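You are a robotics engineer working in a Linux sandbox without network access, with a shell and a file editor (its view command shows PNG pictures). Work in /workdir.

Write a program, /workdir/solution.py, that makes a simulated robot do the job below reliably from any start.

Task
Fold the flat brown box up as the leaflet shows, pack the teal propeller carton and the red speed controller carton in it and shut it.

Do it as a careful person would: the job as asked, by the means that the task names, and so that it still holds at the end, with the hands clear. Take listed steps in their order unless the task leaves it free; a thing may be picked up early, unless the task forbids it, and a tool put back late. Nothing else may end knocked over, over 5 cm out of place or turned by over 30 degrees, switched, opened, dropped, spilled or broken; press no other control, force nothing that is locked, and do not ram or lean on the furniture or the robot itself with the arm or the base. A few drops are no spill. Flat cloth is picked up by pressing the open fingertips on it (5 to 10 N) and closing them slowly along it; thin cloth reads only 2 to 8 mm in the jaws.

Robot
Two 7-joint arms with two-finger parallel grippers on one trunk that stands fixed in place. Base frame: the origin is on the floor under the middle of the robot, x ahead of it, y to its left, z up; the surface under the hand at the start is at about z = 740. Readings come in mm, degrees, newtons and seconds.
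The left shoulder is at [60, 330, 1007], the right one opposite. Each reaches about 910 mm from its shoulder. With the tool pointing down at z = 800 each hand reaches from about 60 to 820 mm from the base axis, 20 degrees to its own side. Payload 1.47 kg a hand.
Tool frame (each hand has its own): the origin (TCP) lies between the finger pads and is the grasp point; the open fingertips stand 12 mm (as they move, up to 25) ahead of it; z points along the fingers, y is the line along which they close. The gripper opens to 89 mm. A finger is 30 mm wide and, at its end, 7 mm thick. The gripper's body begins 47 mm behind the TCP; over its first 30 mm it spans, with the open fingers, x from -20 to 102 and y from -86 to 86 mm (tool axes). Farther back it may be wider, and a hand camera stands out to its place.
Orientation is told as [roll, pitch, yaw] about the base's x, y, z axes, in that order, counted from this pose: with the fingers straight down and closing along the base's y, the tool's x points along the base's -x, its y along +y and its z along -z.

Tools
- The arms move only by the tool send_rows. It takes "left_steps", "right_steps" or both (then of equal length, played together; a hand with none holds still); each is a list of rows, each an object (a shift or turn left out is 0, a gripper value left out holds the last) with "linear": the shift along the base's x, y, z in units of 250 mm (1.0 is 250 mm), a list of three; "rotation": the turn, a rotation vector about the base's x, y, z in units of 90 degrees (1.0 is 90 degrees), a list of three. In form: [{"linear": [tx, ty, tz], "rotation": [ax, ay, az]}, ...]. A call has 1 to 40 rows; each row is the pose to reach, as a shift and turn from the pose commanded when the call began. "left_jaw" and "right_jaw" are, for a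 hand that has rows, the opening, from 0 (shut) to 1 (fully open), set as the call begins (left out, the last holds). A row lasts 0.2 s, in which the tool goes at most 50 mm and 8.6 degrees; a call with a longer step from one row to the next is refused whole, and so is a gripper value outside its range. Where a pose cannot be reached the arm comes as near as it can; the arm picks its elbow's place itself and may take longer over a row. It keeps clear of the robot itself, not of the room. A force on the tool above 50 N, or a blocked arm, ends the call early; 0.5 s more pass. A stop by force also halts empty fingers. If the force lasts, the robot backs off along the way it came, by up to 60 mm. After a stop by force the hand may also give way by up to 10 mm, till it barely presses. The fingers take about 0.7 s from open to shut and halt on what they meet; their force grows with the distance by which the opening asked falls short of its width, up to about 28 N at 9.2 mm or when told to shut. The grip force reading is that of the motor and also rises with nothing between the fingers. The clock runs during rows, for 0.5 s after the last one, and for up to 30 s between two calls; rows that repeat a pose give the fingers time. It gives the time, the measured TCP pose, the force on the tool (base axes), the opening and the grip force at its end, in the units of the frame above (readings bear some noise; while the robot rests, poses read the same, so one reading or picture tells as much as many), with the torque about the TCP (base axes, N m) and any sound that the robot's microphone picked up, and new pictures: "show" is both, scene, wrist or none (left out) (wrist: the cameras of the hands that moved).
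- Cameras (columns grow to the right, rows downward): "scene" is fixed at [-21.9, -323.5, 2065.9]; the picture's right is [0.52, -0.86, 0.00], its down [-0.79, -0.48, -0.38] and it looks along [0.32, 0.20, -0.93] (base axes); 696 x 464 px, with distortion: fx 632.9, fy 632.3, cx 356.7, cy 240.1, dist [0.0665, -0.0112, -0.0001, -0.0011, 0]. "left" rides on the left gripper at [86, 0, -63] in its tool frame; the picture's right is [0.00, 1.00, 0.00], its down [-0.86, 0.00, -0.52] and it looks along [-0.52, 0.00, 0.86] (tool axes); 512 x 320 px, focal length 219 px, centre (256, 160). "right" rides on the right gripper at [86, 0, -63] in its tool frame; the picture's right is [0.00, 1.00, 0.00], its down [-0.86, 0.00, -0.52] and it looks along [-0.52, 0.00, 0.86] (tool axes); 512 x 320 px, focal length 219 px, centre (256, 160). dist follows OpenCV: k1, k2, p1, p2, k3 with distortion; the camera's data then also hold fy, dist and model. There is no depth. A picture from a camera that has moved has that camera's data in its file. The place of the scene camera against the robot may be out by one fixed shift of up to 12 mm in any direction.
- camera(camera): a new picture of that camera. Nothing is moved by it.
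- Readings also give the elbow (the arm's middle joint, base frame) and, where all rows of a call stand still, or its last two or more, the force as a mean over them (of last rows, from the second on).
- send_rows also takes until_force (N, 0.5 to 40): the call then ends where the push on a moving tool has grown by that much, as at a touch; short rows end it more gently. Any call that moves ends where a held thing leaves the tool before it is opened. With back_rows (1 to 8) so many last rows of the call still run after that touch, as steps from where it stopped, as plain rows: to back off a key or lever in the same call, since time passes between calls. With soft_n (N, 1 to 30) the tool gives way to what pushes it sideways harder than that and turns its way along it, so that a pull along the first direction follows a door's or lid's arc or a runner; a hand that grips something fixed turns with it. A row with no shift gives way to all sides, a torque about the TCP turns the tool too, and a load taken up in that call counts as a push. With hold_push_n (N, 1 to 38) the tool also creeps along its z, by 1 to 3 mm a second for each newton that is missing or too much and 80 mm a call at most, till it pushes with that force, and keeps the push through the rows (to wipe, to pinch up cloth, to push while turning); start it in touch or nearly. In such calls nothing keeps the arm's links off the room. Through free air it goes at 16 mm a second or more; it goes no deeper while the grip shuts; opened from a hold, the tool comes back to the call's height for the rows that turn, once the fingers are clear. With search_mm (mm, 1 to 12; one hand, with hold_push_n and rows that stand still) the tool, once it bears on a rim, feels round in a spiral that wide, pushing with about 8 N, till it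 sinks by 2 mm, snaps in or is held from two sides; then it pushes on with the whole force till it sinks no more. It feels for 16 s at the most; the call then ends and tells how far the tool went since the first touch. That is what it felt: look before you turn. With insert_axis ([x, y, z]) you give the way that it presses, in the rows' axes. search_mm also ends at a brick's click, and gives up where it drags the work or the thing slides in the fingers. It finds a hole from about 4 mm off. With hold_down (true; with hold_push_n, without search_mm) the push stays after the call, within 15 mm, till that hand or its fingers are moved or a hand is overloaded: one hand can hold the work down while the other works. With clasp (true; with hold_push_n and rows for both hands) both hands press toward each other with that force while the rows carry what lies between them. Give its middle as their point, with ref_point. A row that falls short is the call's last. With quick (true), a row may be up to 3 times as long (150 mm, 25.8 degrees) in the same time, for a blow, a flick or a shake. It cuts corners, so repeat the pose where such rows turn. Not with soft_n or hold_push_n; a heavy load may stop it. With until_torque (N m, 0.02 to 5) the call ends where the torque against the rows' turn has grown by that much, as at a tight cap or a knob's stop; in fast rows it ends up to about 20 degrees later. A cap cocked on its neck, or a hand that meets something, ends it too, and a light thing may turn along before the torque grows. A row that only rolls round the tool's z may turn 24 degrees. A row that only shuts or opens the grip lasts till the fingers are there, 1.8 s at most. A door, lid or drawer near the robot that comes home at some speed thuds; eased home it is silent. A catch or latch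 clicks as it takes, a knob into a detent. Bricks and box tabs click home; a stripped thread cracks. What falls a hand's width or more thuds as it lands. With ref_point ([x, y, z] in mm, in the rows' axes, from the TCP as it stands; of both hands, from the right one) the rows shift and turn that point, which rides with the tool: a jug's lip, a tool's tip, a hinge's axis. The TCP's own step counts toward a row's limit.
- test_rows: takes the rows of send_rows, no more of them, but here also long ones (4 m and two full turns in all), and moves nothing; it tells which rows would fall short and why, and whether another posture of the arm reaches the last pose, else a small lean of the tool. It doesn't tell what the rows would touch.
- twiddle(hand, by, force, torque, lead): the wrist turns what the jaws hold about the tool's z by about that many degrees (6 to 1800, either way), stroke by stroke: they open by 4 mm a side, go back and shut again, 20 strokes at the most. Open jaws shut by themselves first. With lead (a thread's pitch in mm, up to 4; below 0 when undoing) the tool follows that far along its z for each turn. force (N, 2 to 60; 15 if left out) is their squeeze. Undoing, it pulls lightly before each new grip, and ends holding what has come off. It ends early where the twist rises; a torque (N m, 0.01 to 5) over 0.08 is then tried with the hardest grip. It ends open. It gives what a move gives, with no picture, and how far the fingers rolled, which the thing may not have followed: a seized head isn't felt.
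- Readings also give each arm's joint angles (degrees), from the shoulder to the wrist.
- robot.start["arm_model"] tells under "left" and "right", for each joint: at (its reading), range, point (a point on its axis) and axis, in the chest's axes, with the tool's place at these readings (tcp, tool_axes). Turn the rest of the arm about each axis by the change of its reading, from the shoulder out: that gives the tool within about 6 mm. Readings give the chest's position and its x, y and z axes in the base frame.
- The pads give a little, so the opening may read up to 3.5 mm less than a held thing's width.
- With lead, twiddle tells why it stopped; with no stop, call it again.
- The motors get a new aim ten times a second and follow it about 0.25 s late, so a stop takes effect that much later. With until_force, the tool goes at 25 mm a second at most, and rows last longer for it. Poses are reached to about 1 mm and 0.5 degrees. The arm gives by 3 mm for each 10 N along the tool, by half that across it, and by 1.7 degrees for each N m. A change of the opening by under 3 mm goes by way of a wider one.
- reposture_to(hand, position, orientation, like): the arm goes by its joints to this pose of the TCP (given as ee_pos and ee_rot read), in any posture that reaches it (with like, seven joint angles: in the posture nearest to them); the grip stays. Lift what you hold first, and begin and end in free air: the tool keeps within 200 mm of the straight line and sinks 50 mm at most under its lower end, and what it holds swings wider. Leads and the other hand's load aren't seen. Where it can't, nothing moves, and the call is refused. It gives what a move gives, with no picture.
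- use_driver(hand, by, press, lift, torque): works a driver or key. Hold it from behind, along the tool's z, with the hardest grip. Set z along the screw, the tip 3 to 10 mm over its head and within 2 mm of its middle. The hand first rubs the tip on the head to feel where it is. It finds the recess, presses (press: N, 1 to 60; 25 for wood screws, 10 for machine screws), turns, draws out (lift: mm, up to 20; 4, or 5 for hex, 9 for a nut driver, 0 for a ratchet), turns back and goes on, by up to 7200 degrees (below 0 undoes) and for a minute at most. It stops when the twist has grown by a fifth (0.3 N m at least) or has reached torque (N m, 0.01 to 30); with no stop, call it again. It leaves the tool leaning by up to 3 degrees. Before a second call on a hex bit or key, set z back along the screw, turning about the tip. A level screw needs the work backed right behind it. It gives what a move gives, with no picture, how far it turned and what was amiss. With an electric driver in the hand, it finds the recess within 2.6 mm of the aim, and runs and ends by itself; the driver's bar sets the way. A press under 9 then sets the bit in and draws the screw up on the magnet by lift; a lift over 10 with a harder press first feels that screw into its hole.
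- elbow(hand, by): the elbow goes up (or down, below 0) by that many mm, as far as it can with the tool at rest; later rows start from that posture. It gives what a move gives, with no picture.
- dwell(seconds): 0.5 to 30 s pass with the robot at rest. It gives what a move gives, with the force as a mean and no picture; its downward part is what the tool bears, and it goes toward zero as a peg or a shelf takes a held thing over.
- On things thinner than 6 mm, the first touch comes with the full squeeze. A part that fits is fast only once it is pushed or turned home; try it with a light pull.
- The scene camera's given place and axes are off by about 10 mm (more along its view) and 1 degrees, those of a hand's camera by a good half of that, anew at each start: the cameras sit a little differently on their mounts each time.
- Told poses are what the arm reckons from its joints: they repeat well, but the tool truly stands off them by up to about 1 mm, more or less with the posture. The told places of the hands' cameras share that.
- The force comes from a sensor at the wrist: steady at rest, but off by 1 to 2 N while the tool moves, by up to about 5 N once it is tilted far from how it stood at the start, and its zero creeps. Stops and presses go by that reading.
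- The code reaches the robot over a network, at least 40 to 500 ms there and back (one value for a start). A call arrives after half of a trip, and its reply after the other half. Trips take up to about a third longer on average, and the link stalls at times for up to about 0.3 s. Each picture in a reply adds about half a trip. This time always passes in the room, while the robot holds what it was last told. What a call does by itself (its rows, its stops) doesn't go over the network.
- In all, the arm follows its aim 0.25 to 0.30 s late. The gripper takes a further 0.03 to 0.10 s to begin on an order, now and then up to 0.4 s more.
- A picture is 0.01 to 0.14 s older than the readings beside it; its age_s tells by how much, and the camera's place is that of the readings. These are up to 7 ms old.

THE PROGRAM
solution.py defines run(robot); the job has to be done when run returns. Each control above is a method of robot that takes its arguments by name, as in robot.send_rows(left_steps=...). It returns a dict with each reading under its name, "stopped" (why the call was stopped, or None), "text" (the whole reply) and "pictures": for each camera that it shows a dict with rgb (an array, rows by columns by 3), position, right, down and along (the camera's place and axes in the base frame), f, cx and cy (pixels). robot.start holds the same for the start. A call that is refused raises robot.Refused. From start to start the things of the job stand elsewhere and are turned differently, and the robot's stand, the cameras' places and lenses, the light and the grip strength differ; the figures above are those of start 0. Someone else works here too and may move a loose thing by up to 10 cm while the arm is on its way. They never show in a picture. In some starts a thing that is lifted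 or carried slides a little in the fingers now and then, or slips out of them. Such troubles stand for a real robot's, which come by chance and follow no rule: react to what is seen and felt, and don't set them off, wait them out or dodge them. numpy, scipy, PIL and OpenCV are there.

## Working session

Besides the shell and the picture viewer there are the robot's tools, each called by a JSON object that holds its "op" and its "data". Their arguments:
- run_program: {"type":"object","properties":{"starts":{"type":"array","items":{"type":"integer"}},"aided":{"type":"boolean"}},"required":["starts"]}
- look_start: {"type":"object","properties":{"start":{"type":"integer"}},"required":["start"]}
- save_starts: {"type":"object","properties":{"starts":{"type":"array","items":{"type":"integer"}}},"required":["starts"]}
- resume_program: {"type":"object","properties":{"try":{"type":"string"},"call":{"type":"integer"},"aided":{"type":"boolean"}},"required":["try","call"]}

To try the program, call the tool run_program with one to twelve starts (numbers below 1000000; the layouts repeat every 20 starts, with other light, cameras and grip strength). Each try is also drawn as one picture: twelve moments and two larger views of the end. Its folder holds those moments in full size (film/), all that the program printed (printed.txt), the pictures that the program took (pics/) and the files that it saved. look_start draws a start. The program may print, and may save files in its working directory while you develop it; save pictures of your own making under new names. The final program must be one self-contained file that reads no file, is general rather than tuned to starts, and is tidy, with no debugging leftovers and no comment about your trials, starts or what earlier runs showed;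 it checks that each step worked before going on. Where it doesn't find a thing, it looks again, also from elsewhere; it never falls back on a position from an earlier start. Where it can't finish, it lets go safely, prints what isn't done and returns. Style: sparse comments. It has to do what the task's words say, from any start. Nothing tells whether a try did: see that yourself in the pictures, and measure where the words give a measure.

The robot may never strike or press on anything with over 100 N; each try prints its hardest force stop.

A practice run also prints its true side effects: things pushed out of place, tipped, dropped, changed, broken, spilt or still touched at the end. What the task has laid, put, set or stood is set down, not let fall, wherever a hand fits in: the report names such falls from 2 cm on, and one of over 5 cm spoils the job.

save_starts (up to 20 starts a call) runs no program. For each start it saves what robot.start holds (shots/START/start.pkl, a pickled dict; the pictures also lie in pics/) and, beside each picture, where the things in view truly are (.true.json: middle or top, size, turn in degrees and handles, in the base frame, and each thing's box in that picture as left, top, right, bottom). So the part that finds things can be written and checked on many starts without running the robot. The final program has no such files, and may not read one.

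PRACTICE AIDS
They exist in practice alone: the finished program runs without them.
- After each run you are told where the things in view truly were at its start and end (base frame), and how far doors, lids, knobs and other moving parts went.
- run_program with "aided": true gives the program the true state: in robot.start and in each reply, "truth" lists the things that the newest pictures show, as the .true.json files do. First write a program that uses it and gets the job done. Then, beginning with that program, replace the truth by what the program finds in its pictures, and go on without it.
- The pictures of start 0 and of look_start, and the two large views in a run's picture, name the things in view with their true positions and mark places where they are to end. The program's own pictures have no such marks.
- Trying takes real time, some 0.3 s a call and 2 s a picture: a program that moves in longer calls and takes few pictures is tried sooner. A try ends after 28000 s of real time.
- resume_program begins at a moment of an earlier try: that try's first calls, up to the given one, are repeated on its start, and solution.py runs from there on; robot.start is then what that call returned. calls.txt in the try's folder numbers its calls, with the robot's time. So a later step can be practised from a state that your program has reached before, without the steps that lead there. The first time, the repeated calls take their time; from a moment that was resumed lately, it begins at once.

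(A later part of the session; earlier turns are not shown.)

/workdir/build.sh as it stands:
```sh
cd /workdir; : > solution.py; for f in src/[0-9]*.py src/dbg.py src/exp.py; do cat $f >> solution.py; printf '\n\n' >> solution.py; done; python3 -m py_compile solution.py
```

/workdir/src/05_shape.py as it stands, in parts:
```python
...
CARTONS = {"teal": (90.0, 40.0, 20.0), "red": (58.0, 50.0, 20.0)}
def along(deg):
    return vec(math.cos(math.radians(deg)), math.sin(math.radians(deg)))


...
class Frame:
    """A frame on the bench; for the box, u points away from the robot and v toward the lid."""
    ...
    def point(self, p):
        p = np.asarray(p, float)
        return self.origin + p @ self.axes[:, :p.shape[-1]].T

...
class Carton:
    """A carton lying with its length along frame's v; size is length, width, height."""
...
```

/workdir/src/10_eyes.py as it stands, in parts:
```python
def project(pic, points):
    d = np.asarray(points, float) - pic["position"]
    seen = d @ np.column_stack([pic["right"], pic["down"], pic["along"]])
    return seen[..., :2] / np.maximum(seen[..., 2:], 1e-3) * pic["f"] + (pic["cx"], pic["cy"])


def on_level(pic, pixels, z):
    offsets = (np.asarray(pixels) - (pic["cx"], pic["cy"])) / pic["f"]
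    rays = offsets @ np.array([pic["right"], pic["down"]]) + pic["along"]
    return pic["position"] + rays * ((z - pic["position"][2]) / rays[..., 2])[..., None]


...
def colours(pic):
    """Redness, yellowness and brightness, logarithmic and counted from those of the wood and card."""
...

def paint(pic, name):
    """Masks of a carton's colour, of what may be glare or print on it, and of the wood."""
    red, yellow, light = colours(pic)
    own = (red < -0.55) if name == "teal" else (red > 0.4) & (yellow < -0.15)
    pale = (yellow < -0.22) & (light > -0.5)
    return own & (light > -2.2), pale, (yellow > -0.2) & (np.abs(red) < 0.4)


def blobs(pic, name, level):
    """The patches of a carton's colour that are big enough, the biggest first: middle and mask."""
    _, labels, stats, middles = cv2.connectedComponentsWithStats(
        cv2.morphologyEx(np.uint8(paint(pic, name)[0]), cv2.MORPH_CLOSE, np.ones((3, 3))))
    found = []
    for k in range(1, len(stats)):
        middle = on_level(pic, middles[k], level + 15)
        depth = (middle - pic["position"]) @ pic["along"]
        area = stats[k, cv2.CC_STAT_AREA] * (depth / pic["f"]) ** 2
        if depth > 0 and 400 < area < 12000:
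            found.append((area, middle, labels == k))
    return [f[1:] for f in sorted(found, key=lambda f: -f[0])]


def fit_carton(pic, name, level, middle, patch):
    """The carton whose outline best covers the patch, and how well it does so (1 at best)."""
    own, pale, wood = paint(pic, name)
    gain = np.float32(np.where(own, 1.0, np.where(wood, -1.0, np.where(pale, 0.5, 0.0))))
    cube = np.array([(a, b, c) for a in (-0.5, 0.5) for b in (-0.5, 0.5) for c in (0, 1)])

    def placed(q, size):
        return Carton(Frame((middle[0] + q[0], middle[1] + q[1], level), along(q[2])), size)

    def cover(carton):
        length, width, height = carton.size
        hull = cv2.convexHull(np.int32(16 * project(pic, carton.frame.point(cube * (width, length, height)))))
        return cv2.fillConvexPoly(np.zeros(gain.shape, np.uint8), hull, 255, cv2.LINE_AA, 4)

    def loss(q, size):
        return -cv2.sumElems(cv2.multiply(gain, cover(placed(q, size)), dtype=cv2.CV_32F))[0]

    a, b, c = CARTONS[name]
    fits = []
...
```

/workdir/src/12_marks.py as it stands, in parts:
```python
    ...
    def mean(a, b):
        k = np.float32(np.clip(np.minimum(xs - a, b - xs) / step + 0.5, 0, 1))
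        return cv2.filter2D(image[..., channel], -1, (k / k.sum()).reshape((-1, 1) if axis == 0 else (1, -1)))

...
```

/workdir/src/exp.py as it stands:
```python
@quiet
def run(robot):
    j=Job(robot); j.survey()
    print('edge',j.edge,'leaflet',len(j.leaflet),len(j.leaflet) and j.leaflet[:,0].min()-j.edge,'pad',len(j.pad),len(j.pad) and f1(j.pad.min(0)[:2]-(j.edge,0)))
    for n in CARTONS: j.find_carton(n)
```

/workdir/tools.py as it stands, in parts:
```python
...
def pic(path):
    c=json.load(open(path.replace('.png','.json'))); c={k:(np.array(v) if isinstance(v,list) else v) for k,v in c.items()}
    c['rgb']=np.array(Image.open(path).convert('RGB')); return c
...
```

```bash
cd /workdir; cat src/40_job.py
```

```text
class Job(Sight):
    # ---- making room ----

    def plan_place(self):
        """Where both hands can reach all of the blank: clear of the bench's edge, or well over it."""
        x = min(self.edge + 165, self.limit - 195)
        if x < self.edge + 152 or x > 500:
            x = self.edge + 98
        most = np.interp(x, (420, 460, 500, 540), (235, 200, 160, 115))
        y = self.box.origin[1]
        if self.end_of("left") == 1:
            return Frame((x, np.clip(y, 50, min(most, 95)), self.table), Y)
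        for carton in self.cartons.values():
            if abs(carton.frame.origin[0] - x) < 170:
                y = max(y, carton.corners()[:, 1].max() + LID_END + 52)
        return Frame((x, np.clip(y, min(130, most), most), self.table), -Y)

    def make_room(self, place):
        taken = np.vstack([f.point(OUTLINE) for f in (self.box, place)])
        for name in sorted(CARTONS, key=lambda n: self.cartons[n].frame.origin[1]):
            for _ in range(3):
                carton = self.cartons[name]
                if gap(carton.corners(), taken) > 42:
                    break
                rest = [c.corners() for n, c in self.cartons.items() if n != name]
                here = carton.frame.origin
                spots = [vec(x, y, here[2]) for x in np.arange(max(self.edge + 90, 390), 660, 15)
                         for y in np.arange(-380, -100, 15)]
                for spot in sorted(spots, key=lambda s: np.linalg.norm(s - here)):
                    there = carton.corners() + spot - here
                    if gap(there, taken) > 58 and all(gap(there, c) > 40 for c in rest):
                        break
                else:
                    raise Unfinished("there is no room for the box")
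                clear = all(gap(np.vstack([there, carton.corners()]), c) > 25 for c in rest)
                if self.pick(name):
                    lift = (8 if clear else 30) * Z
                    self.move("right", [self.shifted("right", lift), self.shifted("right", lift + spot - here)], mm=25)
                    self.set_down(lift[2])
                self.find_carton(name, spot)

    def shove(self, start, way, path, jaw):
        """Pushes the blank by its edge at start, first toward way, through the frames in path."""
        start, way = vec(*start), vec(*way)
        middle = self.box.point(start)
        h = "left" if middle[1] + path[-1].point(start)[1] > 0 else "right"
        self.park(other(h))
        cam = way if self.box.way(way) @ (3, 1 if h == "left" else -1, 0) > 0 else -way
        lean = 0.0
        if way[0] and (way[0] < 0 or middle[0] < 290):
            lean = 18.0 if way[0] < 0 else 25.0
        c, s = along(lean)
        at = lambda f, back, z: self.tip((*(start - way * (15 * c + back)), z + 15 * s), cam, lean * way, jaw, frame=f)
        self.fly(h, at(self.box, 14, 8), jaw)
        z = self.feel(h, lambda z: at(self.box, 14, z), 0)
        z = 0.8 if z is None else z + 1
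        self.log("bench", h, z)
        if z < 3:
            self.move(h, [at(self.box, 14, z)] + [at(f, 0, z) for f in [self.box] + path], mm=12, hold=1)
            self.move(h, at(path[-1], 6, z + 2), mm=10)
        self.log("shoved", h)
        self.move(h, self.shifted(h, 70 * Z))

    def square_up(self, place):
        """Pushes the blank to its place, one end after the other while it is askew."""
        ends = ((-90.0, SIDE + WALL), (212.0, WING + WING_DEPTH))
        for _ in range(9):
            box = self.box
            need = [place.origin[0] - box.point((0, v))[0] for v, _ in ends]
            dx, dy = (place.origin - box.origin)[:2]
            print("square", dx, dy, box.skew(), need)
            if abs(box.skew()) > 3.5:
                k = int(np.argmax(np.abs(need)))
                if need[k] > 0 > need[1 - k] + 10:
                    k = 1 - k
                (v, half), pivot = ends[k], box.point((0, ends[1 - k][0]))
                arm = box.point((0, v)) - pivot
                sweep = math.asin(np.clip((arm[0] + need[k]) / np.linalg.norm(arm), -0.7, 0.7)) - math.asin(unit(arm)[0])
                turns = [turn(Z, -math.degrees(sweep) * np.sign(arm[1]) * s) for s in (0.33, 0.67, 1)]
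                path = [Frame(pivot + T @ (box.origin - pivot), T @ box.axes[:, 1]) for T in turns]
                self.shove((-np.sign(need[k]) * half, v), (np.sign(need[k]), 0), path, 0)
            elif abs(dx) > 9:
                self.shove((-np.sign(dx) * (SIDE + WALL), 60), (np.sign(dx), 0), [Frame(box.origin + dx * X, place.axes[:, 1])], 80)
            elif abs(dy) > 15:
                way = np.sign(box.axes[1, 1] * dy)
                self.shove((0, FRONT_END - 3 if way > 0 else LID_END), (0, way), [place], 80)
            else:
                return
            self.find_blank()
        raise Unfinished("the blank could not be pushed to where both hands reach it")

    # ---- holding ----

    def hold(self, h, spot):
        """One hand presses the box down at a place v on the card, or on the front wall; the other one looks."""
        e, eye = self.end_of(h), other(h)
        for _ in range(3):
            self.track(eye)
            if spot == "wall":
                held = self.press(h, lambda z: self.tip((0, -79, z), (0, -1), (0, -25)), RIM, 28)
            else:
                start = 70 if spot > LID else 11
                held = self.press(h, lambda z: self.tip((0, spot, z), (1, 0), (0, 30 * e)), CARD, 28, start)
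            if held:
                if spot != "wall" and spot > LID:
                    self.stage = "lid"
                return self.track(eye)
            self.stand_by(h)
        raise Unfinished("the box could not be held down")

    # ---- folding ----

    def pry(self, h, hinge, out, length, cam, angle, preload=14.0):
        """Lifts a flat flap by pressing a pad on its edge, far enough to leave it standing off the bench."""
        hinge, out, jaw = vec(*hinge), vec(*out), 40.0
        at = lambda r, z: self.tip((*(hinge + out * r), z), cam, 7 * out, jaw, out)
        self.fly(h, at(length + 8, 7), jaw)
        free = self.felt(h)
        z = self.feel(h, lambda z: at(length + 8, z), 0)
        if z is None:
            self.move(h, at(length + 8, 1.5))
        z = 0.8 if z is None else z + 0.2
        self.log("bench", h, z)
        r, push, down = length + 2, 0.0, 0.0
        for _ in range(8):
            r -= np.clip((preload - push) * 0.7, 0, 8)
            self.move(h, at(r, z - 0.3), mm=4, hold=1)
            push, down = (self.felt(h) - free)[:2] @ out, (self.felt(h) - free)[2]
            z += 0.2 * max(0, down - 2.5)
            if push > preload - 2 and down < 5 or r < length - 26:
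                break
        self.log("preload", h, r - length, push, _)

        def arc(deg):
            (c, s), crease = along(deg), 4.0 * min(1, deg / 10)
            return at(r + (length - 0.6 * push) * (c - 1) - 0.6 * crease * s - more * c,
                      z + length * s - 0.3 * (push * s - crease * c) - 0.5 * more * s)

        more = 0.0
        for a, b, mm in ((0, 6, 2), (6, 15, 2), (15, 30, 3), (30, angle, 4)):
            self.move(h, [arc(t) for t in np.linspace(a, b, 4)[1:]], mm=mm, hold=int(b < angle))
            felt = self.felt(h) - free
            radial = vec(felt[:2] @ out, felt[2]) @ along(b)
            self.log("arc", h, b, radial)
            more += np.clip(0.55 * (preload - radial), -3, 3)
        self.move(h, [arc(angle * 0.7), at(length + 8, length * along(angle * 0.45)[1])], mm=8)
        return radial > 5

    def sweep(self, h, hinge, out, length, cam, to, limit=20.0):
        """Carries the edge of a flap that stands off the bench on a pad, then pushes it over with the fingertip."""
        hinge, out, jaw = vec(*hinge), vec(*out), 40.0
        at = lambda r, z: self.tip((*(hinge + out * r), z), cam, 7 * out, jaw, out)
        arm = length - 9

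        def on(deg):
            c, s = along(deg)
            if deg <= 90:
                return at(length * c + 1.5 * s - np.interp(deg, (30, 90), (7, 3)), max(4, length * s - 10.5))
            return at(arm * c + 1.5 * s - 2, 1.5 + arm * s - 1.5 * c)

        self.fly(h, at(length + 8, 5), jaw, over=90)
        free = self.felt(h)
        degs = list(np.arange(22, to, 12)) + [to]
        self.move(h, [on(d) for d in degs], mm=9, hold=1)
        for _ in range(5):
            high = self.above(h, on(to))
            if high < 0.7 or np.linalg.norm(self.felt(h) - free) > limit - 3:
                break
            self.move(h, self.shifted(h, self.box.way((*(-out * high * 0.4), -min(high * 1.3, 5)))), mm=3, hold=1)
        borne = np.linalg.norm(self.felt(h) - free)
        self.log("swept", h, borne)
        self.move(h, [on(d) for d in degs[::-1] if d >= 90] + [on(70), at(length * 0.8, length + 30)], mm=14)
        self.log("back", h)
        return borne > 1.5

    def fold(self, h, what, pry_at, sweep_at, out, length, cam, to):
        """Folds a flat flap far past upright, so that it springs back to about where it belongs."""
        for preload in (14, 17, 20):
            self.pry(h, pry_at, out, length, cam, 52, preload)
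            self.track(h)
            if self.sweep(h, sweep_at, out, length, cam, to):
                return
        raise Unfinished(f"{what} could not be folded up")

    def sides(self):
        e = self.end_of("left")
        self.hold("right", -16 * e)
        for s in (1, -1):
            self.fold("left", "a side", (s * SIDE, 10 * e), (s * SIDE, 30 * e), (s, 0), WALL, (0, e), 163)
            self.stage = "side" if s > 0 else "sides"

    def ear(self, h, s):
        """Pushes an ear inward and pinches it against its side wall."""
        e = self.end_of(h)
        at = lambda du, dv, z=16, jaw=0: self.tip((s * (SIDE + du), e * (EAR + dv), z), (0, e), jaw=jaw)
        self.fly(h, at(47, 14), 0)
        self.move(h, [at(32, 28), at(0, 36), at(-12, 34)], mm=10)
        self.log("ear1", h)
        self.move(h, at(-10, 26, jaw=60), jaw=60, hold=2)
        self.move(h, [at(-10, -5, jaw=60), at(-3, -32, jaw=60)], mm=8)
        self.move(h, at(-1.5, -32, jaw=10), jaw=0, hold=5)
        pinched = self.arms.width(h)
        self.move(h, at(-3, -32, jaw=18), jaw=18, hold=1)
        self.move(h, at(-3, -32, 80, jaw=18), mm=15)
        self.log("ear", h, pinched)
        return pinched > 5.5

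    def ears(self):
        for h in HANDS:
            if h == "right":
                self.hold("left", 40 if self.end_of("left") == 1 else -16)
            for s in (1, -1):
                for _ in range(3):
                    self.track(h)
                    if self.ear(h, s):
                        break
                else:
                    raise Unfinished("an ear could not be folded in")
        self.stage = "ears"

    def front(self):
        h = self.hand_at(-1)
        if other(h) not in self.pressing:
            self.hold(other(h), 40)
        for preload in (14, 17, 20):
            self.track(h)
            if self.pry(h, (0, ROLL), (0, -1), 49, (1, 0), 65, preload):
                break
        else:
            raise Unfinished("the front wall could not be lifted")
        self.track(h)
        at = lambda v, z: self.tip((0, v, z), (1, 0), (0, -10), 40, (0, -1))
        self.fly(h, at(-185, 8), 40)
        self.move(h, [at(*p) for p in ((-168, 8), (-160, 20), (-150, 35), (-135, 52), (-115, 68), (-95, 78), (-76, 82), (-60, 80))], mm=6, hold=1)
        self.log("carried", h)
        self.move(h, [at(-100, 85), at(-150, 80), at(-160, 110)], mm=15)
        self.log("rest", h)
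        for _ in range(3):
            if self.roll(h):
                self.stage = "tray"
                return
        raise Unfinished("the inner wall's tabs did not click into the base")

    def roll(self, h):
        """Rolls the inner wall over the ears and wedges it down; tells whether its tabs clicked."""
        at = lambda v, z: self.tip((0, v, z), (1, 0))
        self.fly(h, at(-165, 60), 0, over=125)
        free = self.felt(h)
        self.arms.heard = []
        self.move(h, [at(*p) for p in ((-140, 60), (-115, 70), (-95, 78), (-75, 80), (-58, 79), (-46, 74))], mm=8)
        for v, z in ((-39, 66), (-43, 57), (-46, 49), (-45, 42), (-43, 34), (-46, 24), (-54, 18)):
            self.move(h, at(v, z), mm=5, hold=1)
            self.log("roll", h, v, z)
            if z > 30 and (self.felt(h) - free)[2] > 13:
                break
        else:
            for _ in range(14):
                _, out, down = self.felt(h) - free
                if self.arms.heard.count("click") > 1 or down > 35 or self.arms.last["stopped"]:
                    break
                lack = 13 + 0.3 * down - out
                v -= np.clip(lack * 0.9, -2, 8)
                z -= 3 if lack < 4 else 0
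                self.move(h, at(v, z), mm=4, hold=1)
                self.log("wedge", h, v, z)
        self.move(h, [at(v + 4, z + 8), at(-36, max(z + 12, 40)), at(-40, 120)], mm=10)
        self.log("rolled", h, self.arms.heard)
        return "click" in self.arms.heard

    def swing(self, h, start, angles):
        """Grips the lid's flap and swings it about the back wall's foot, taut so that the lid stays straight."""
        def at(t, taut, out=0.0):
            flap = np.interp(t, (10, 50), (65, 90))
            p = vec(BACK, CARD / 2) + (FLAP - BACK + taut) * along(t) + (15 + out) * along(flap)
            return self.tip((0, *p), (1, 0), (0, 90 - flap))

        self.fly(h, at(start, 0), 80, over=100 + 3 * start)
        self.move(h, at(start, 0), jaw=0, hold=4)
        self.log("flap", h, self.arms.width(h))
        held = self.arms.width(h) > 1.2
        if held:
            for leg in angles:
                self.move(h, [at(t, 4 if t > 0 else 0) for t in leg], mm=16, hold=1)
                self.log("swing", h, leg[-1])
            held, start = self.arms.width(h) > 1.2, angles[-1][-1]
        self.move(h, self.arms.cmd[h], jaw=50, hold=2)
        self.move(h, [at(start, 0, 20), at(start + 20, 15, 50)], mm=20)
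        self.log("left", h)
        return held

    def back(self):
        """Raises the back wall with the lid, then lays the lid down again for its wings and flap."""
        h = self.hand_at(1)
        self.hold(other(h), 30)
        for preload in (14, 17, 20):
            self.pry(h, (0, FLAP), (0, 1), LID_END - FLAP, (1, 0), 55, preload)
            self.track(h)
            if self.swing(h, 0, [range(10, 91, 10), range(80, -1, -10)]):
                self.stage = "open"
                return
        raise Unfinished("the back wall could not be raised")

    def lid(self):
        h = self.hand_at(1)
        self.hold(other(h), 158)
        for s in (1, -1):
            self.fold(h, "a lid wing", (s * WING, 198), (s * WING, 215), (s, 0), WING_DEPTH, (0, 1), 172)
        self.track(h)
        if not self.sweep(h, (0, FLAP), (0, 1), LID_END - FLAP, (1, 0), 133):
            self.fold(h, "the lid's flap", (0, FLAP), (0, FLAP), (0, 1), LID_END - FLAP, (1, 0), 133)
        self.stand_by(h)
        self.stand_by(other(h))
        self.stage = "open"

    # ---- packing ----

    def pick(self, name):
        """Grips a carton across its width with the right hand; tells whether it is held."""
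        carton = self.find_carton(name)
        f, (_, width, height) = carton.frame, carton.size
        cam = min(((0, 1), (0, -1)), key=lambda c: abs(split("right", attitude(f.way(c)))[0] + 180))
        at = lambda z, jaw: self.tip((0, 0, z), cam, jaw=jaw, frame=f)
        self.fly("right", at(height + 25, width), min(89, width + 32), over=140)
        self.picture("right")
        if self.move("right", at(3, width), mm=10):
            self.move("right", at(height + 60, width))
            return False
        self.move("right", self.arms.cmd["right"], jaw=0, hold=3)
        self.log("gripped", "right", self.arms.width("right"))
        if abs(self.arms.width("right") - width + 1.5) < 5:
            return True
        self.move("right", self.arms.cmd["right"], jaw=min(89, width + 32), hold=2)
        self.move("right", at(height + 60, width))
        return False

    def set_down(self, height):
        """Lowers the held carton, which is about this high over its place, till it stands, and lets go."""
        h, width = "right", self.arms.width("right")
        if height > 14:
            self.move(h, self.shifted(h, (12 - height) * Z), mm=12)
        self.move(h, self.shifted(h, -(min(height, 12) + 4) * Z), mm=3, until_force=4)
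        self.log("down", h, width)
        self.move(h, self.shifted(h, 1.5 * Z), jaw=width + 12, hold=2)
        self.move(h, self.shifted(h, 85 * Z), mm=25)

    def pack(self):
        h = "right"
        self.park("left")
        places = {"teal": ((32, 8), (0, -1)), "red": ((-35, 0), (1, 0))}
        for name, (spot, cam) in places.items():
            for _ in range(5):
                self.find_tray()
                if self.packed(name):
                    break
                if not self.pick(name):
                    continue
                width = self.cartons[name].size[1]
                at = lambda z: self.tip((*spot, CARD + 3 + z), cam, jaw=width)
                self.travel(h, self.route(h, at(RIM + 10), 125), mm=30)
                self.log("carried", h, self.arms.width(h))
                self.set_down(RIM + 10)
            else:
                raise Unfinished(f"the {name} carton is not in the box")

    # ---- shutting ----

    def shut(self):
        back, front = self.hand_at(1), self.hand_at(-1)
        self.hold(front, "wall")

        def behind(t, d=108.0, clear=0.0):
            if t <= 90:
                p = on_lid(t)
                return self.tip((0, p[0] + 16.5 + clear, max(p[1] - 35, 12)), (0, 1))
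            return self.tip((0, *(on_lid(t, d) + 1.5 * along(t - 90) + (15, 0))), (0, 1))

        def tuck(v, z):
            return self.tip((0, *(vec(v, z) - 15 * along(25))), (0, -1), (0, -25))

        self.fly(back, behind(5, clear=22), 0, over=190)
        self.move(back, [behind(t) for t in range(10, 101, 5)], mm=15)
        self.log("upright", back)
        self.move(back, [behind(*p) for p in ((115, 90), (125, 75), (135, 60), (144, 52))], mm=7, hold=1)
        self.log("over", back)
        self.let_go(front, self.box.way((0, -45, 26)))
        self.arms.go(**{back: [behind(152, 47), behind(160, 44)], front: tuck(-110, 82)}, mm=4, hold=1)
        self.log("low", back)
        self.move(front, [tuck(-88, 82), tuck(-61, 78)], mm=5, hold=1)
        self.log("tucked", front)
        self.arms.go(**{back: behind(174, 44), front: tuck(-61, 65)}, mm=2.5, hold=1)
        self.log("entered", back)
        top = lambda v, z: self.tip((0, v, z), (0, -1), (0, -3))
        self.move(front, [tuck(-95, 72), tuck(-95, 108), self.tip((0, -62, 100), (0, -1), (0, -20))], mm=15)
        self.move(front, self.tip((0, -62, RIM + 12), (0, -1), (0, -20)), mm=6)
        self.log("pressed", front)
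        self.move(back, [self.shifted(back, self.box.way(d)) for d in ((0, 0, 15), (0, 120, 70))], mm=20)
        self.move(front, top(-64, RIM + 8), mm=4, deg=5)
        met = self.move(front, top(-64, RIM - 5), mm=2, until_force=8)
        self.log("home", front, self.above(front, top(-64, RIM)))
        self.move(front, top(-64, RIM + 60), mm=12)
        self.log("free", front)
        self.stage = "shut"
        return met

    def work(self):
        self.survey()
        place = self.plan_place()
        print("place", place.origin)
        self.make_room(place)
        self.square_up(place)
        self.calibrate()
        self.sides()
        self.ears()
        self.front()
        self.back()
        self.lid()
        self.pack()
        self.shut()
        self.stand_by(self.hand_at(-1))
        self.track(self.hand_at(1))
        self.track(self.hand_at(-1))
```

```bash
cd /workdir; cat tools.py; echo ------; cat tmp/cart.py; echo ------; cat tmp/glare.py; echo -----; cat last.sh logs.sh view.sh; ls runs shots | head -100
```

```text
import pickle, json, numpy as np, cv2
from PIL import Image
def load(s): return pickle.load(open(f'/workdir/shots/{s}/start.pkl','rb'))
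def truth(s):
    T={}
    for c in ('scene','left','right'):
        for t in json.load(open(f'/workdir/shots/{s}/pics/000_{c}.true.json'))['things']:
            T.setdefault(t['name'],t)
    return T
def grid(ims, cols, path, scale=1):
    h=max(i.shape[0] for i in ims); w=max(i.shape[1] for i in ims)
    rows=(len(ims)+cols-1)//cols
    G=np.zeros((rows*h,cols*w,3),np.uint8)
    for k,i in enumerate(ims):
        G[k//cols*h:k//cols*h+i.shape[0],k%cols*w:k%cols*w+i.shape[1]]=i
    if scale!=1: G=cv2.resize(G,None,fx=scale,fy=scale,interpolation=cv2.INTER_CUBIC if scale>1 else cv2.INTER_AREA)
    Image.fromarray(G).save(path)
def pic(path):
    c=json.load(open(path.replace('.png','.json'))); c={k:(np.array(v) if isinstance(v,list) else v) for k,v in c.items()}
    c['rgb']=np.array(Image.open(path).convert('RGB')); return c
def project(c,P):
    d=np.asarray(P,float)-c['position']; z=d@c['along']; x=d@c['right']/z; y=d@c['down']/z
    if 'dist' in c:
        k1,k2,p1,p2,k3=c['dist']; r=x*x+y*y; g=1+k1*r+k2*r*r+k3*r**3
        x,y=x*g+2*p1*x*y+p2*(r+2*x*x), y*g+p1*(r+2*y*y)+2*p2*x*y
    return np.stack([c['f']*x+c['cx'], c.get('fy',c['f'])*y+c['cy']],-1)
def ortho(c,x0,x1,y0,y1,s,z=741):
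    xs=np.arange(x1,x0,-s); ys=np.arange(y1,y0,-s)
    Xg,Yg=np.meshgrid(xs,ys,indexing='ij'); P=np.stack([Xg,Yg,np.full_like(Xg,z,dtype=float)],-1)
    uv=project(c,P).astype(np.float32)
    return cv2.remap(c['rgb'],uv[...,0],uv[...,1],cv2.INTER_CUBIC)
def tframe(sh):
    """true origin and v-axis of the box from a shot's truth, or None"""
    T={t['name'].replace('flat brown box ',''):t for t in sh['truth']}
    if 'flat brown box' not in T: return None
    b=T['flat brown box']; c=np.array(b['centre'][:2],float); a=np.radians(b['yaw']); v=np.array([-np.sin(a),np.cos(a)]); u=np.array([v[1],-v[0]])
    P=np.array([c]+[T[k]['centre'][:2] for k in ('front wall','wall top','inner wall','back wall','lid','lid flap') if k in T],float)-c
    A=np.vstack([np.column_stack([np.ones(len(P)),P@v]),[0,57]]); k=np.linalg.lstsq(A,np.append(P@u,0),rcond=None)[0]
    v=v+k[1]*u; return np.append(c+k[0]*u,740),v/np.linalg.norm(v)
def shots(d): return pickle.load(open(f'/workdir/runs/{d}/shots.pkl','rb'))
------
import sys,time; sys.path.insert(0,'/workdir')
import tools; from tools import shots
from solution import *
M=pickle.load(open('tmp/mounts.pkl','rb'))
for d in ['046_start4','047_start23','048_start27','048_start35']:
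    for i,sh in enumerate(shots(d)):
        if sh['hand']!='right' or (sh['pose'][0][1]>-30): continue
        pic=remounted(sh['pic'],M[d,'right'])
        for n in CARTONS:
            t=[t for k,t in things(sh).items() if k.startswith(n)]
            if not t or np.linalg.norm(sh['pose'][0][:2]-t[0]['centre'][:2])>(90 if i>3 else 400): continue
            t=t[0]; B=blobs(pic,n,740)
            if not B: print(d,i,n,'none'); continue
            t0=time.time(); f,m=fit_carton(pic,n,740,*B[0]); yaw=t['yaw']+(0 if t['size'][0]>t['size'][1] else 90)
            print(d,i,n,len(B),int(sh['pose'][0][2]-740),f.size[2],f'{m:.2f}',f1([*(f.frame.origin-t['centre'])[:2],(math.degrees(math.atan2(f.frame.axes[1,1],f.frame.axes[0,1]))-yaw+90)%180-90]),f'{time.time()-t0:.1f}s')
------
import sys,time; sys.path.insert(0,'/workdir')
import tools; from tools import shots,grid
from solution import *
ims=[]
for d,i,n in (('047_start23',1,'red'),('047_start23',3,'teal'),('046_start4',1,'teal'),('048_start35',32,'teal'),('048_start35',37,'red'),('048_start34',3,'red')):
    sh=shots(d)[i]; pic=sh['pic']; t=[t for k,t in things(sh).items() if k.startswith(n)][0]; x,y=project(pic,t['centre']).astype(int); r=50 if i>10 else 35
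    c=colours(pic); sl=np.s_[max(y-r,0):y+r,x-r:x+r]
    big=lambda a: cv2.resize(a,(240,240),interpolation=cv2.INTER_NEAREST)
    g=lambda a,k: np.repeat(np.uint8(np.clip(128+k*a,0,255))[...,None],3,2)
    ims+=[big(pic['rgb'][sl]),big(g(c[0][sl],200)),big(g(c[1][sl],200))]
    print(d,i,n,[np.percentile(p[y-7:y+7,x-7:x+7],[10,50,90]).round(2).tolist() for p in c])
grid(ims,6,'tmp/a.png')
-----
d=$(ls -d /workdir/runs/* | tail -1); cat $d/log.txt | cut -c1-${1:-260}; tail -5 $d/printed.txt | cut -c1-300
# logs.sh n pattern width : filtered logs of the newest n runs
for d in $(ls -d /workdir/runs/* | tail -$1); do echo "== $d"; grep -E "${2:-.}" $d/log.txt | cut -c1-${3:-170}; done
d=$(ls -d /workdir/runs/* | tail -1); cd /workdir; python3 -c "
from tools import *
import glob
ps=[p for p in sorted(glob.glob('$d/pics/*.png')) if any(k in p for k in '$1'.split(','))][-${2:-4}:]
print(ps)
grid([np.array(Image.open(p).convert('RGB')) for p in ps],${3:-2},'tmp/a.png',${4:-1})
"
runs:
002_start0
003_start8
004_start8
005_start6
006_start11
007_start11
008_start11
009_start13
010_start13
011_start13
012_start13
013_start13
014_start13
015_start13
016_start13
017_start8
018_start8
019_start8
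020_start8
021_start8
022_start8
023_start8
024_start8
025_start8
026_start8
027_start8
028_start8
029_start8
030_start8
031_start8
032_start8
033_start8
034_start8
035_start8
036_start8
037_start8
038_start8
039_start8
040_start8
041_start8
042_start8
043_start8
044_start8
045_start0
045_start4
045_start5
045_start7
046_start0
046_start4
046_start5
046_start7
047_start23
047_start27
047_start29
047_start34
048_start27
048_start30
048_start34
048_start35

shots:
0
1
10
11
12
13
14
15
16
17
18
19
2
3
4
5
6
7
8
9
```

```bash
cd /workdir; python3 - <<'EOF'
import re
s=open('src/10_eyes.py').read()
a=s.index('def paint(pic, name):'); 
new='''def paint(pic, name):
    """Masks of a carton's colour, of what may be glare or print on it, and of the wood."""
    red, yellow, light = colours(pic)
    if name == "teal":
        own = red < -0.42
    else:
        own = (red > 0.12) & (yellow < -0.15) | (red > 0.7) & (yellow < 0.1)
    pale = (yellow < -0.15) & (light > -0.5) & (np.abs(red + 0.15) < 0.3)
    return own & (light > -2.0), pale, (yellow > -0.13) & (np.abs(red) < 0.4)


def blobs(pic, name, level):
    """The patches of a carton's colour, the biggest first: middle and mask."""
    mask = cv2.morphologyEx(np.uint8(paint(pic, name)[0]), cv2.MORPH_OPEN, np.ones((2, 2)))
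    _, labels, stats, middles = cv2.connectedComponentsWithStats(cv2.morphologyEx(mask, cv2.MORPH_CLOSE, np.ones((3, 3))))
    found = []
    for k in range(1, len(stats)):
        middle = on_level(pic, middles[k], level + 15)
        depth = (middle - pic["position"]) @ pic["along"]
        area = stats[k, cv2.CC_STAT_AREA] * (depth / pic["f"]) ** 2
        if depth > 0 and 250 < area < 12000:
            found.append((area, middle, labels == k))
    return [f[1:] for f in sorted(found, key=lambda f: -f[0])]


def fit_carton(pic, name, level, middle, patch):
    """The carton whose outline best covers the patch, and how well it does so (1 at best)."""
    own, pale, wood = paint(pic, name)
    gain = np.float32(np.where(own, 1.0, np.where(pale, 0.8, -1.0 * wood)))
    cube = np.array([(a, b, c) for a in (-0.5, 0.5) for b in (-0.5, 0.5) for c in (0, 1)])

    def placed(q, size):
        return Carton(Frame((middle[0] + q[0], middle[1] + q[1], level), along(q[2])), size)

    def cover(carton):
        length, width, height = carton.size
        hull = cv2.convexHull(np.int32(16 * project(pic, carton.frame.point(cube * (width, length, height)))))
        return cv2.fillConvexPoly(np.zeros(gain.shape, np.uint8), hull, 255, cv2.LINE_AA, 4)

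    def loss(q, size):
        return -cv2.sumElems(cv2.multiply(gain, cover(placed(q, size)), dtype=cv2.CV_32F))[0]

    a, b, c = CARTONS[name]
    fits = []
    for size in ((a, b, c), (a, c, b), (b, c, a)):
        starts = sorted(((0, 0, deg) for deg in range(0, 180, 15)), key=lambda q: loss(q, size))
        for q in starts[:2] + [(0, 0, starts[0][2] + 90)]:
            fit = minimize(loss, q, (size,), "Nelder-Mead",
                           options={"initial_simplex": np.vstack([q, q + 8 * np.eye(3)]), "xatol": 0.2, "fatol": 1e9})
            carton = placed(fit.x, size)
            inside = cover(carton) > 127
            match = min((own | pale)[inside].mean() + 0.1, inside[patch].mean()) if inside.any() else 0
            fits.append((fit.fun * (1.05 if size[2] == c else 1), carton, match))
        if min(fits, key=lambda f: f[0])[2] > 0.8:
            break
    return min(fits, key=lambda f: f[0])[1:]
'''
open('src/10_eyes.py','w').write(s[:a]+new)
EOF
./build.sh 2>/dev/null || bash build.sh; python3 tmp/cart.py
```

```text
046_start4 1 teal 1 279 20.0 1.00 [0.1 1.1 0.3] 0.2s
046_start4 1 red 1 279 20.0 0.83 [0.2 -0.3 2.8] 0.2s
046_start4 32 teal 1 170 20.0 1.00 [0.1 1.6 0.2] 0.2s
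046_start4 35 red 1 169 20.0 0.98 [0.2 1.3 0.1] 0.2s
047_start23 1 teal 1 280 20.0 1.00 [0.6 -1.3 -0.6] 0.2s
047_start23 1 red 1 280 20.0 0.88 [0.6 1.2 0.1] 0.3s
047_start23 3 teal 1 280 20.0 1.00 [0.6 1.1 -0.3] 0.2s
047_start23 3 red 1 280 20.0 0.92 [1.2 2.8 0.0] 0.2s
047_start23 4 red 1 169 20.0 0.98 [0.1 0.5 0.7] 0.2s
047_start23 5 red 1 169 20.0 1.00 [-1.2 0.2 0.1] 0.2s
047_start23 6 teal 1 169 20.0 0.97 [0.0 -0.3 -0.3] 0.2s
047_start23 6 red 1 169 20.0 0.92 [-1.7 0.7 1.1] 0.2s
047_start23 7 teal 1 170 20.0 0.97 [0.5 -0.4 -1.2] 0.2s
047_start23 40 teal 1 170 20.0 0.97 [0.5 -0.1 -1.2] 0.2s
047_start23 43 red 1 169 20.0 1.00 [-0.4 0.3 -0.6] 0.2s
048_start27 1 teal 1 279 20.0 0.99 [-0.1 -1.6 -0.8] 0.2s
048_start27 1 red 1 279 20.0 0.89 [-1.2 -1.3 -0.9] 0.2s
048_start27 3 teal 1 279 20.0 0.99 [0.1 -0.3 -0.1] 0.2s
048_start27 3 red 1 279 20.0 0.88 [-1.6 0.2 -2.1] 0.2s
048_start27 36 teal 1 159 20.0 0.98 [-0.2 -0.9 -0.2] 0.2s
048_start27 37 teal 1 68 20.0 0.99 [-0.4 -2.3 -0.6] 0.2s
048_start27 40 red 1 160 20.0 0.92 [-1.7 -1.2 -0.7] 0.2s
048_start27 41 red 1 67 20.0 0.94 [-1.7 -1.5 0.8] 0.2s
048_start35 1 teal 1 279 20.0 0.98 [-1.7 0.5 2.1] 0.2s
048_start35 1 red 1 279 20.0 0.90 [0.1 1.6 3.0] 0.2s
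048_start35 3 teal 1 279 20.0 0.99 [-0.9 -0.6 1.3] 0.2s
048_start35 3 red 1 279 20.0 0.90 [-0.4 1.2 -1.4] 0.1s
048_start35 32 teal 1 161 20.0 1.00 [-3.2 0.9 2.3] 0.2s
048_start35 33 teal 1 70 20.0 0.99 [-0.9 2.8 0.5] 0.2s
048_start35 36 red 1 159 20.0 1.00 [-0.3 1.9 1.2] 0.2s
048_start35 37 red 1 68 20.0 0.99 [-2.9 1.1 -0.1] 0.2s
```

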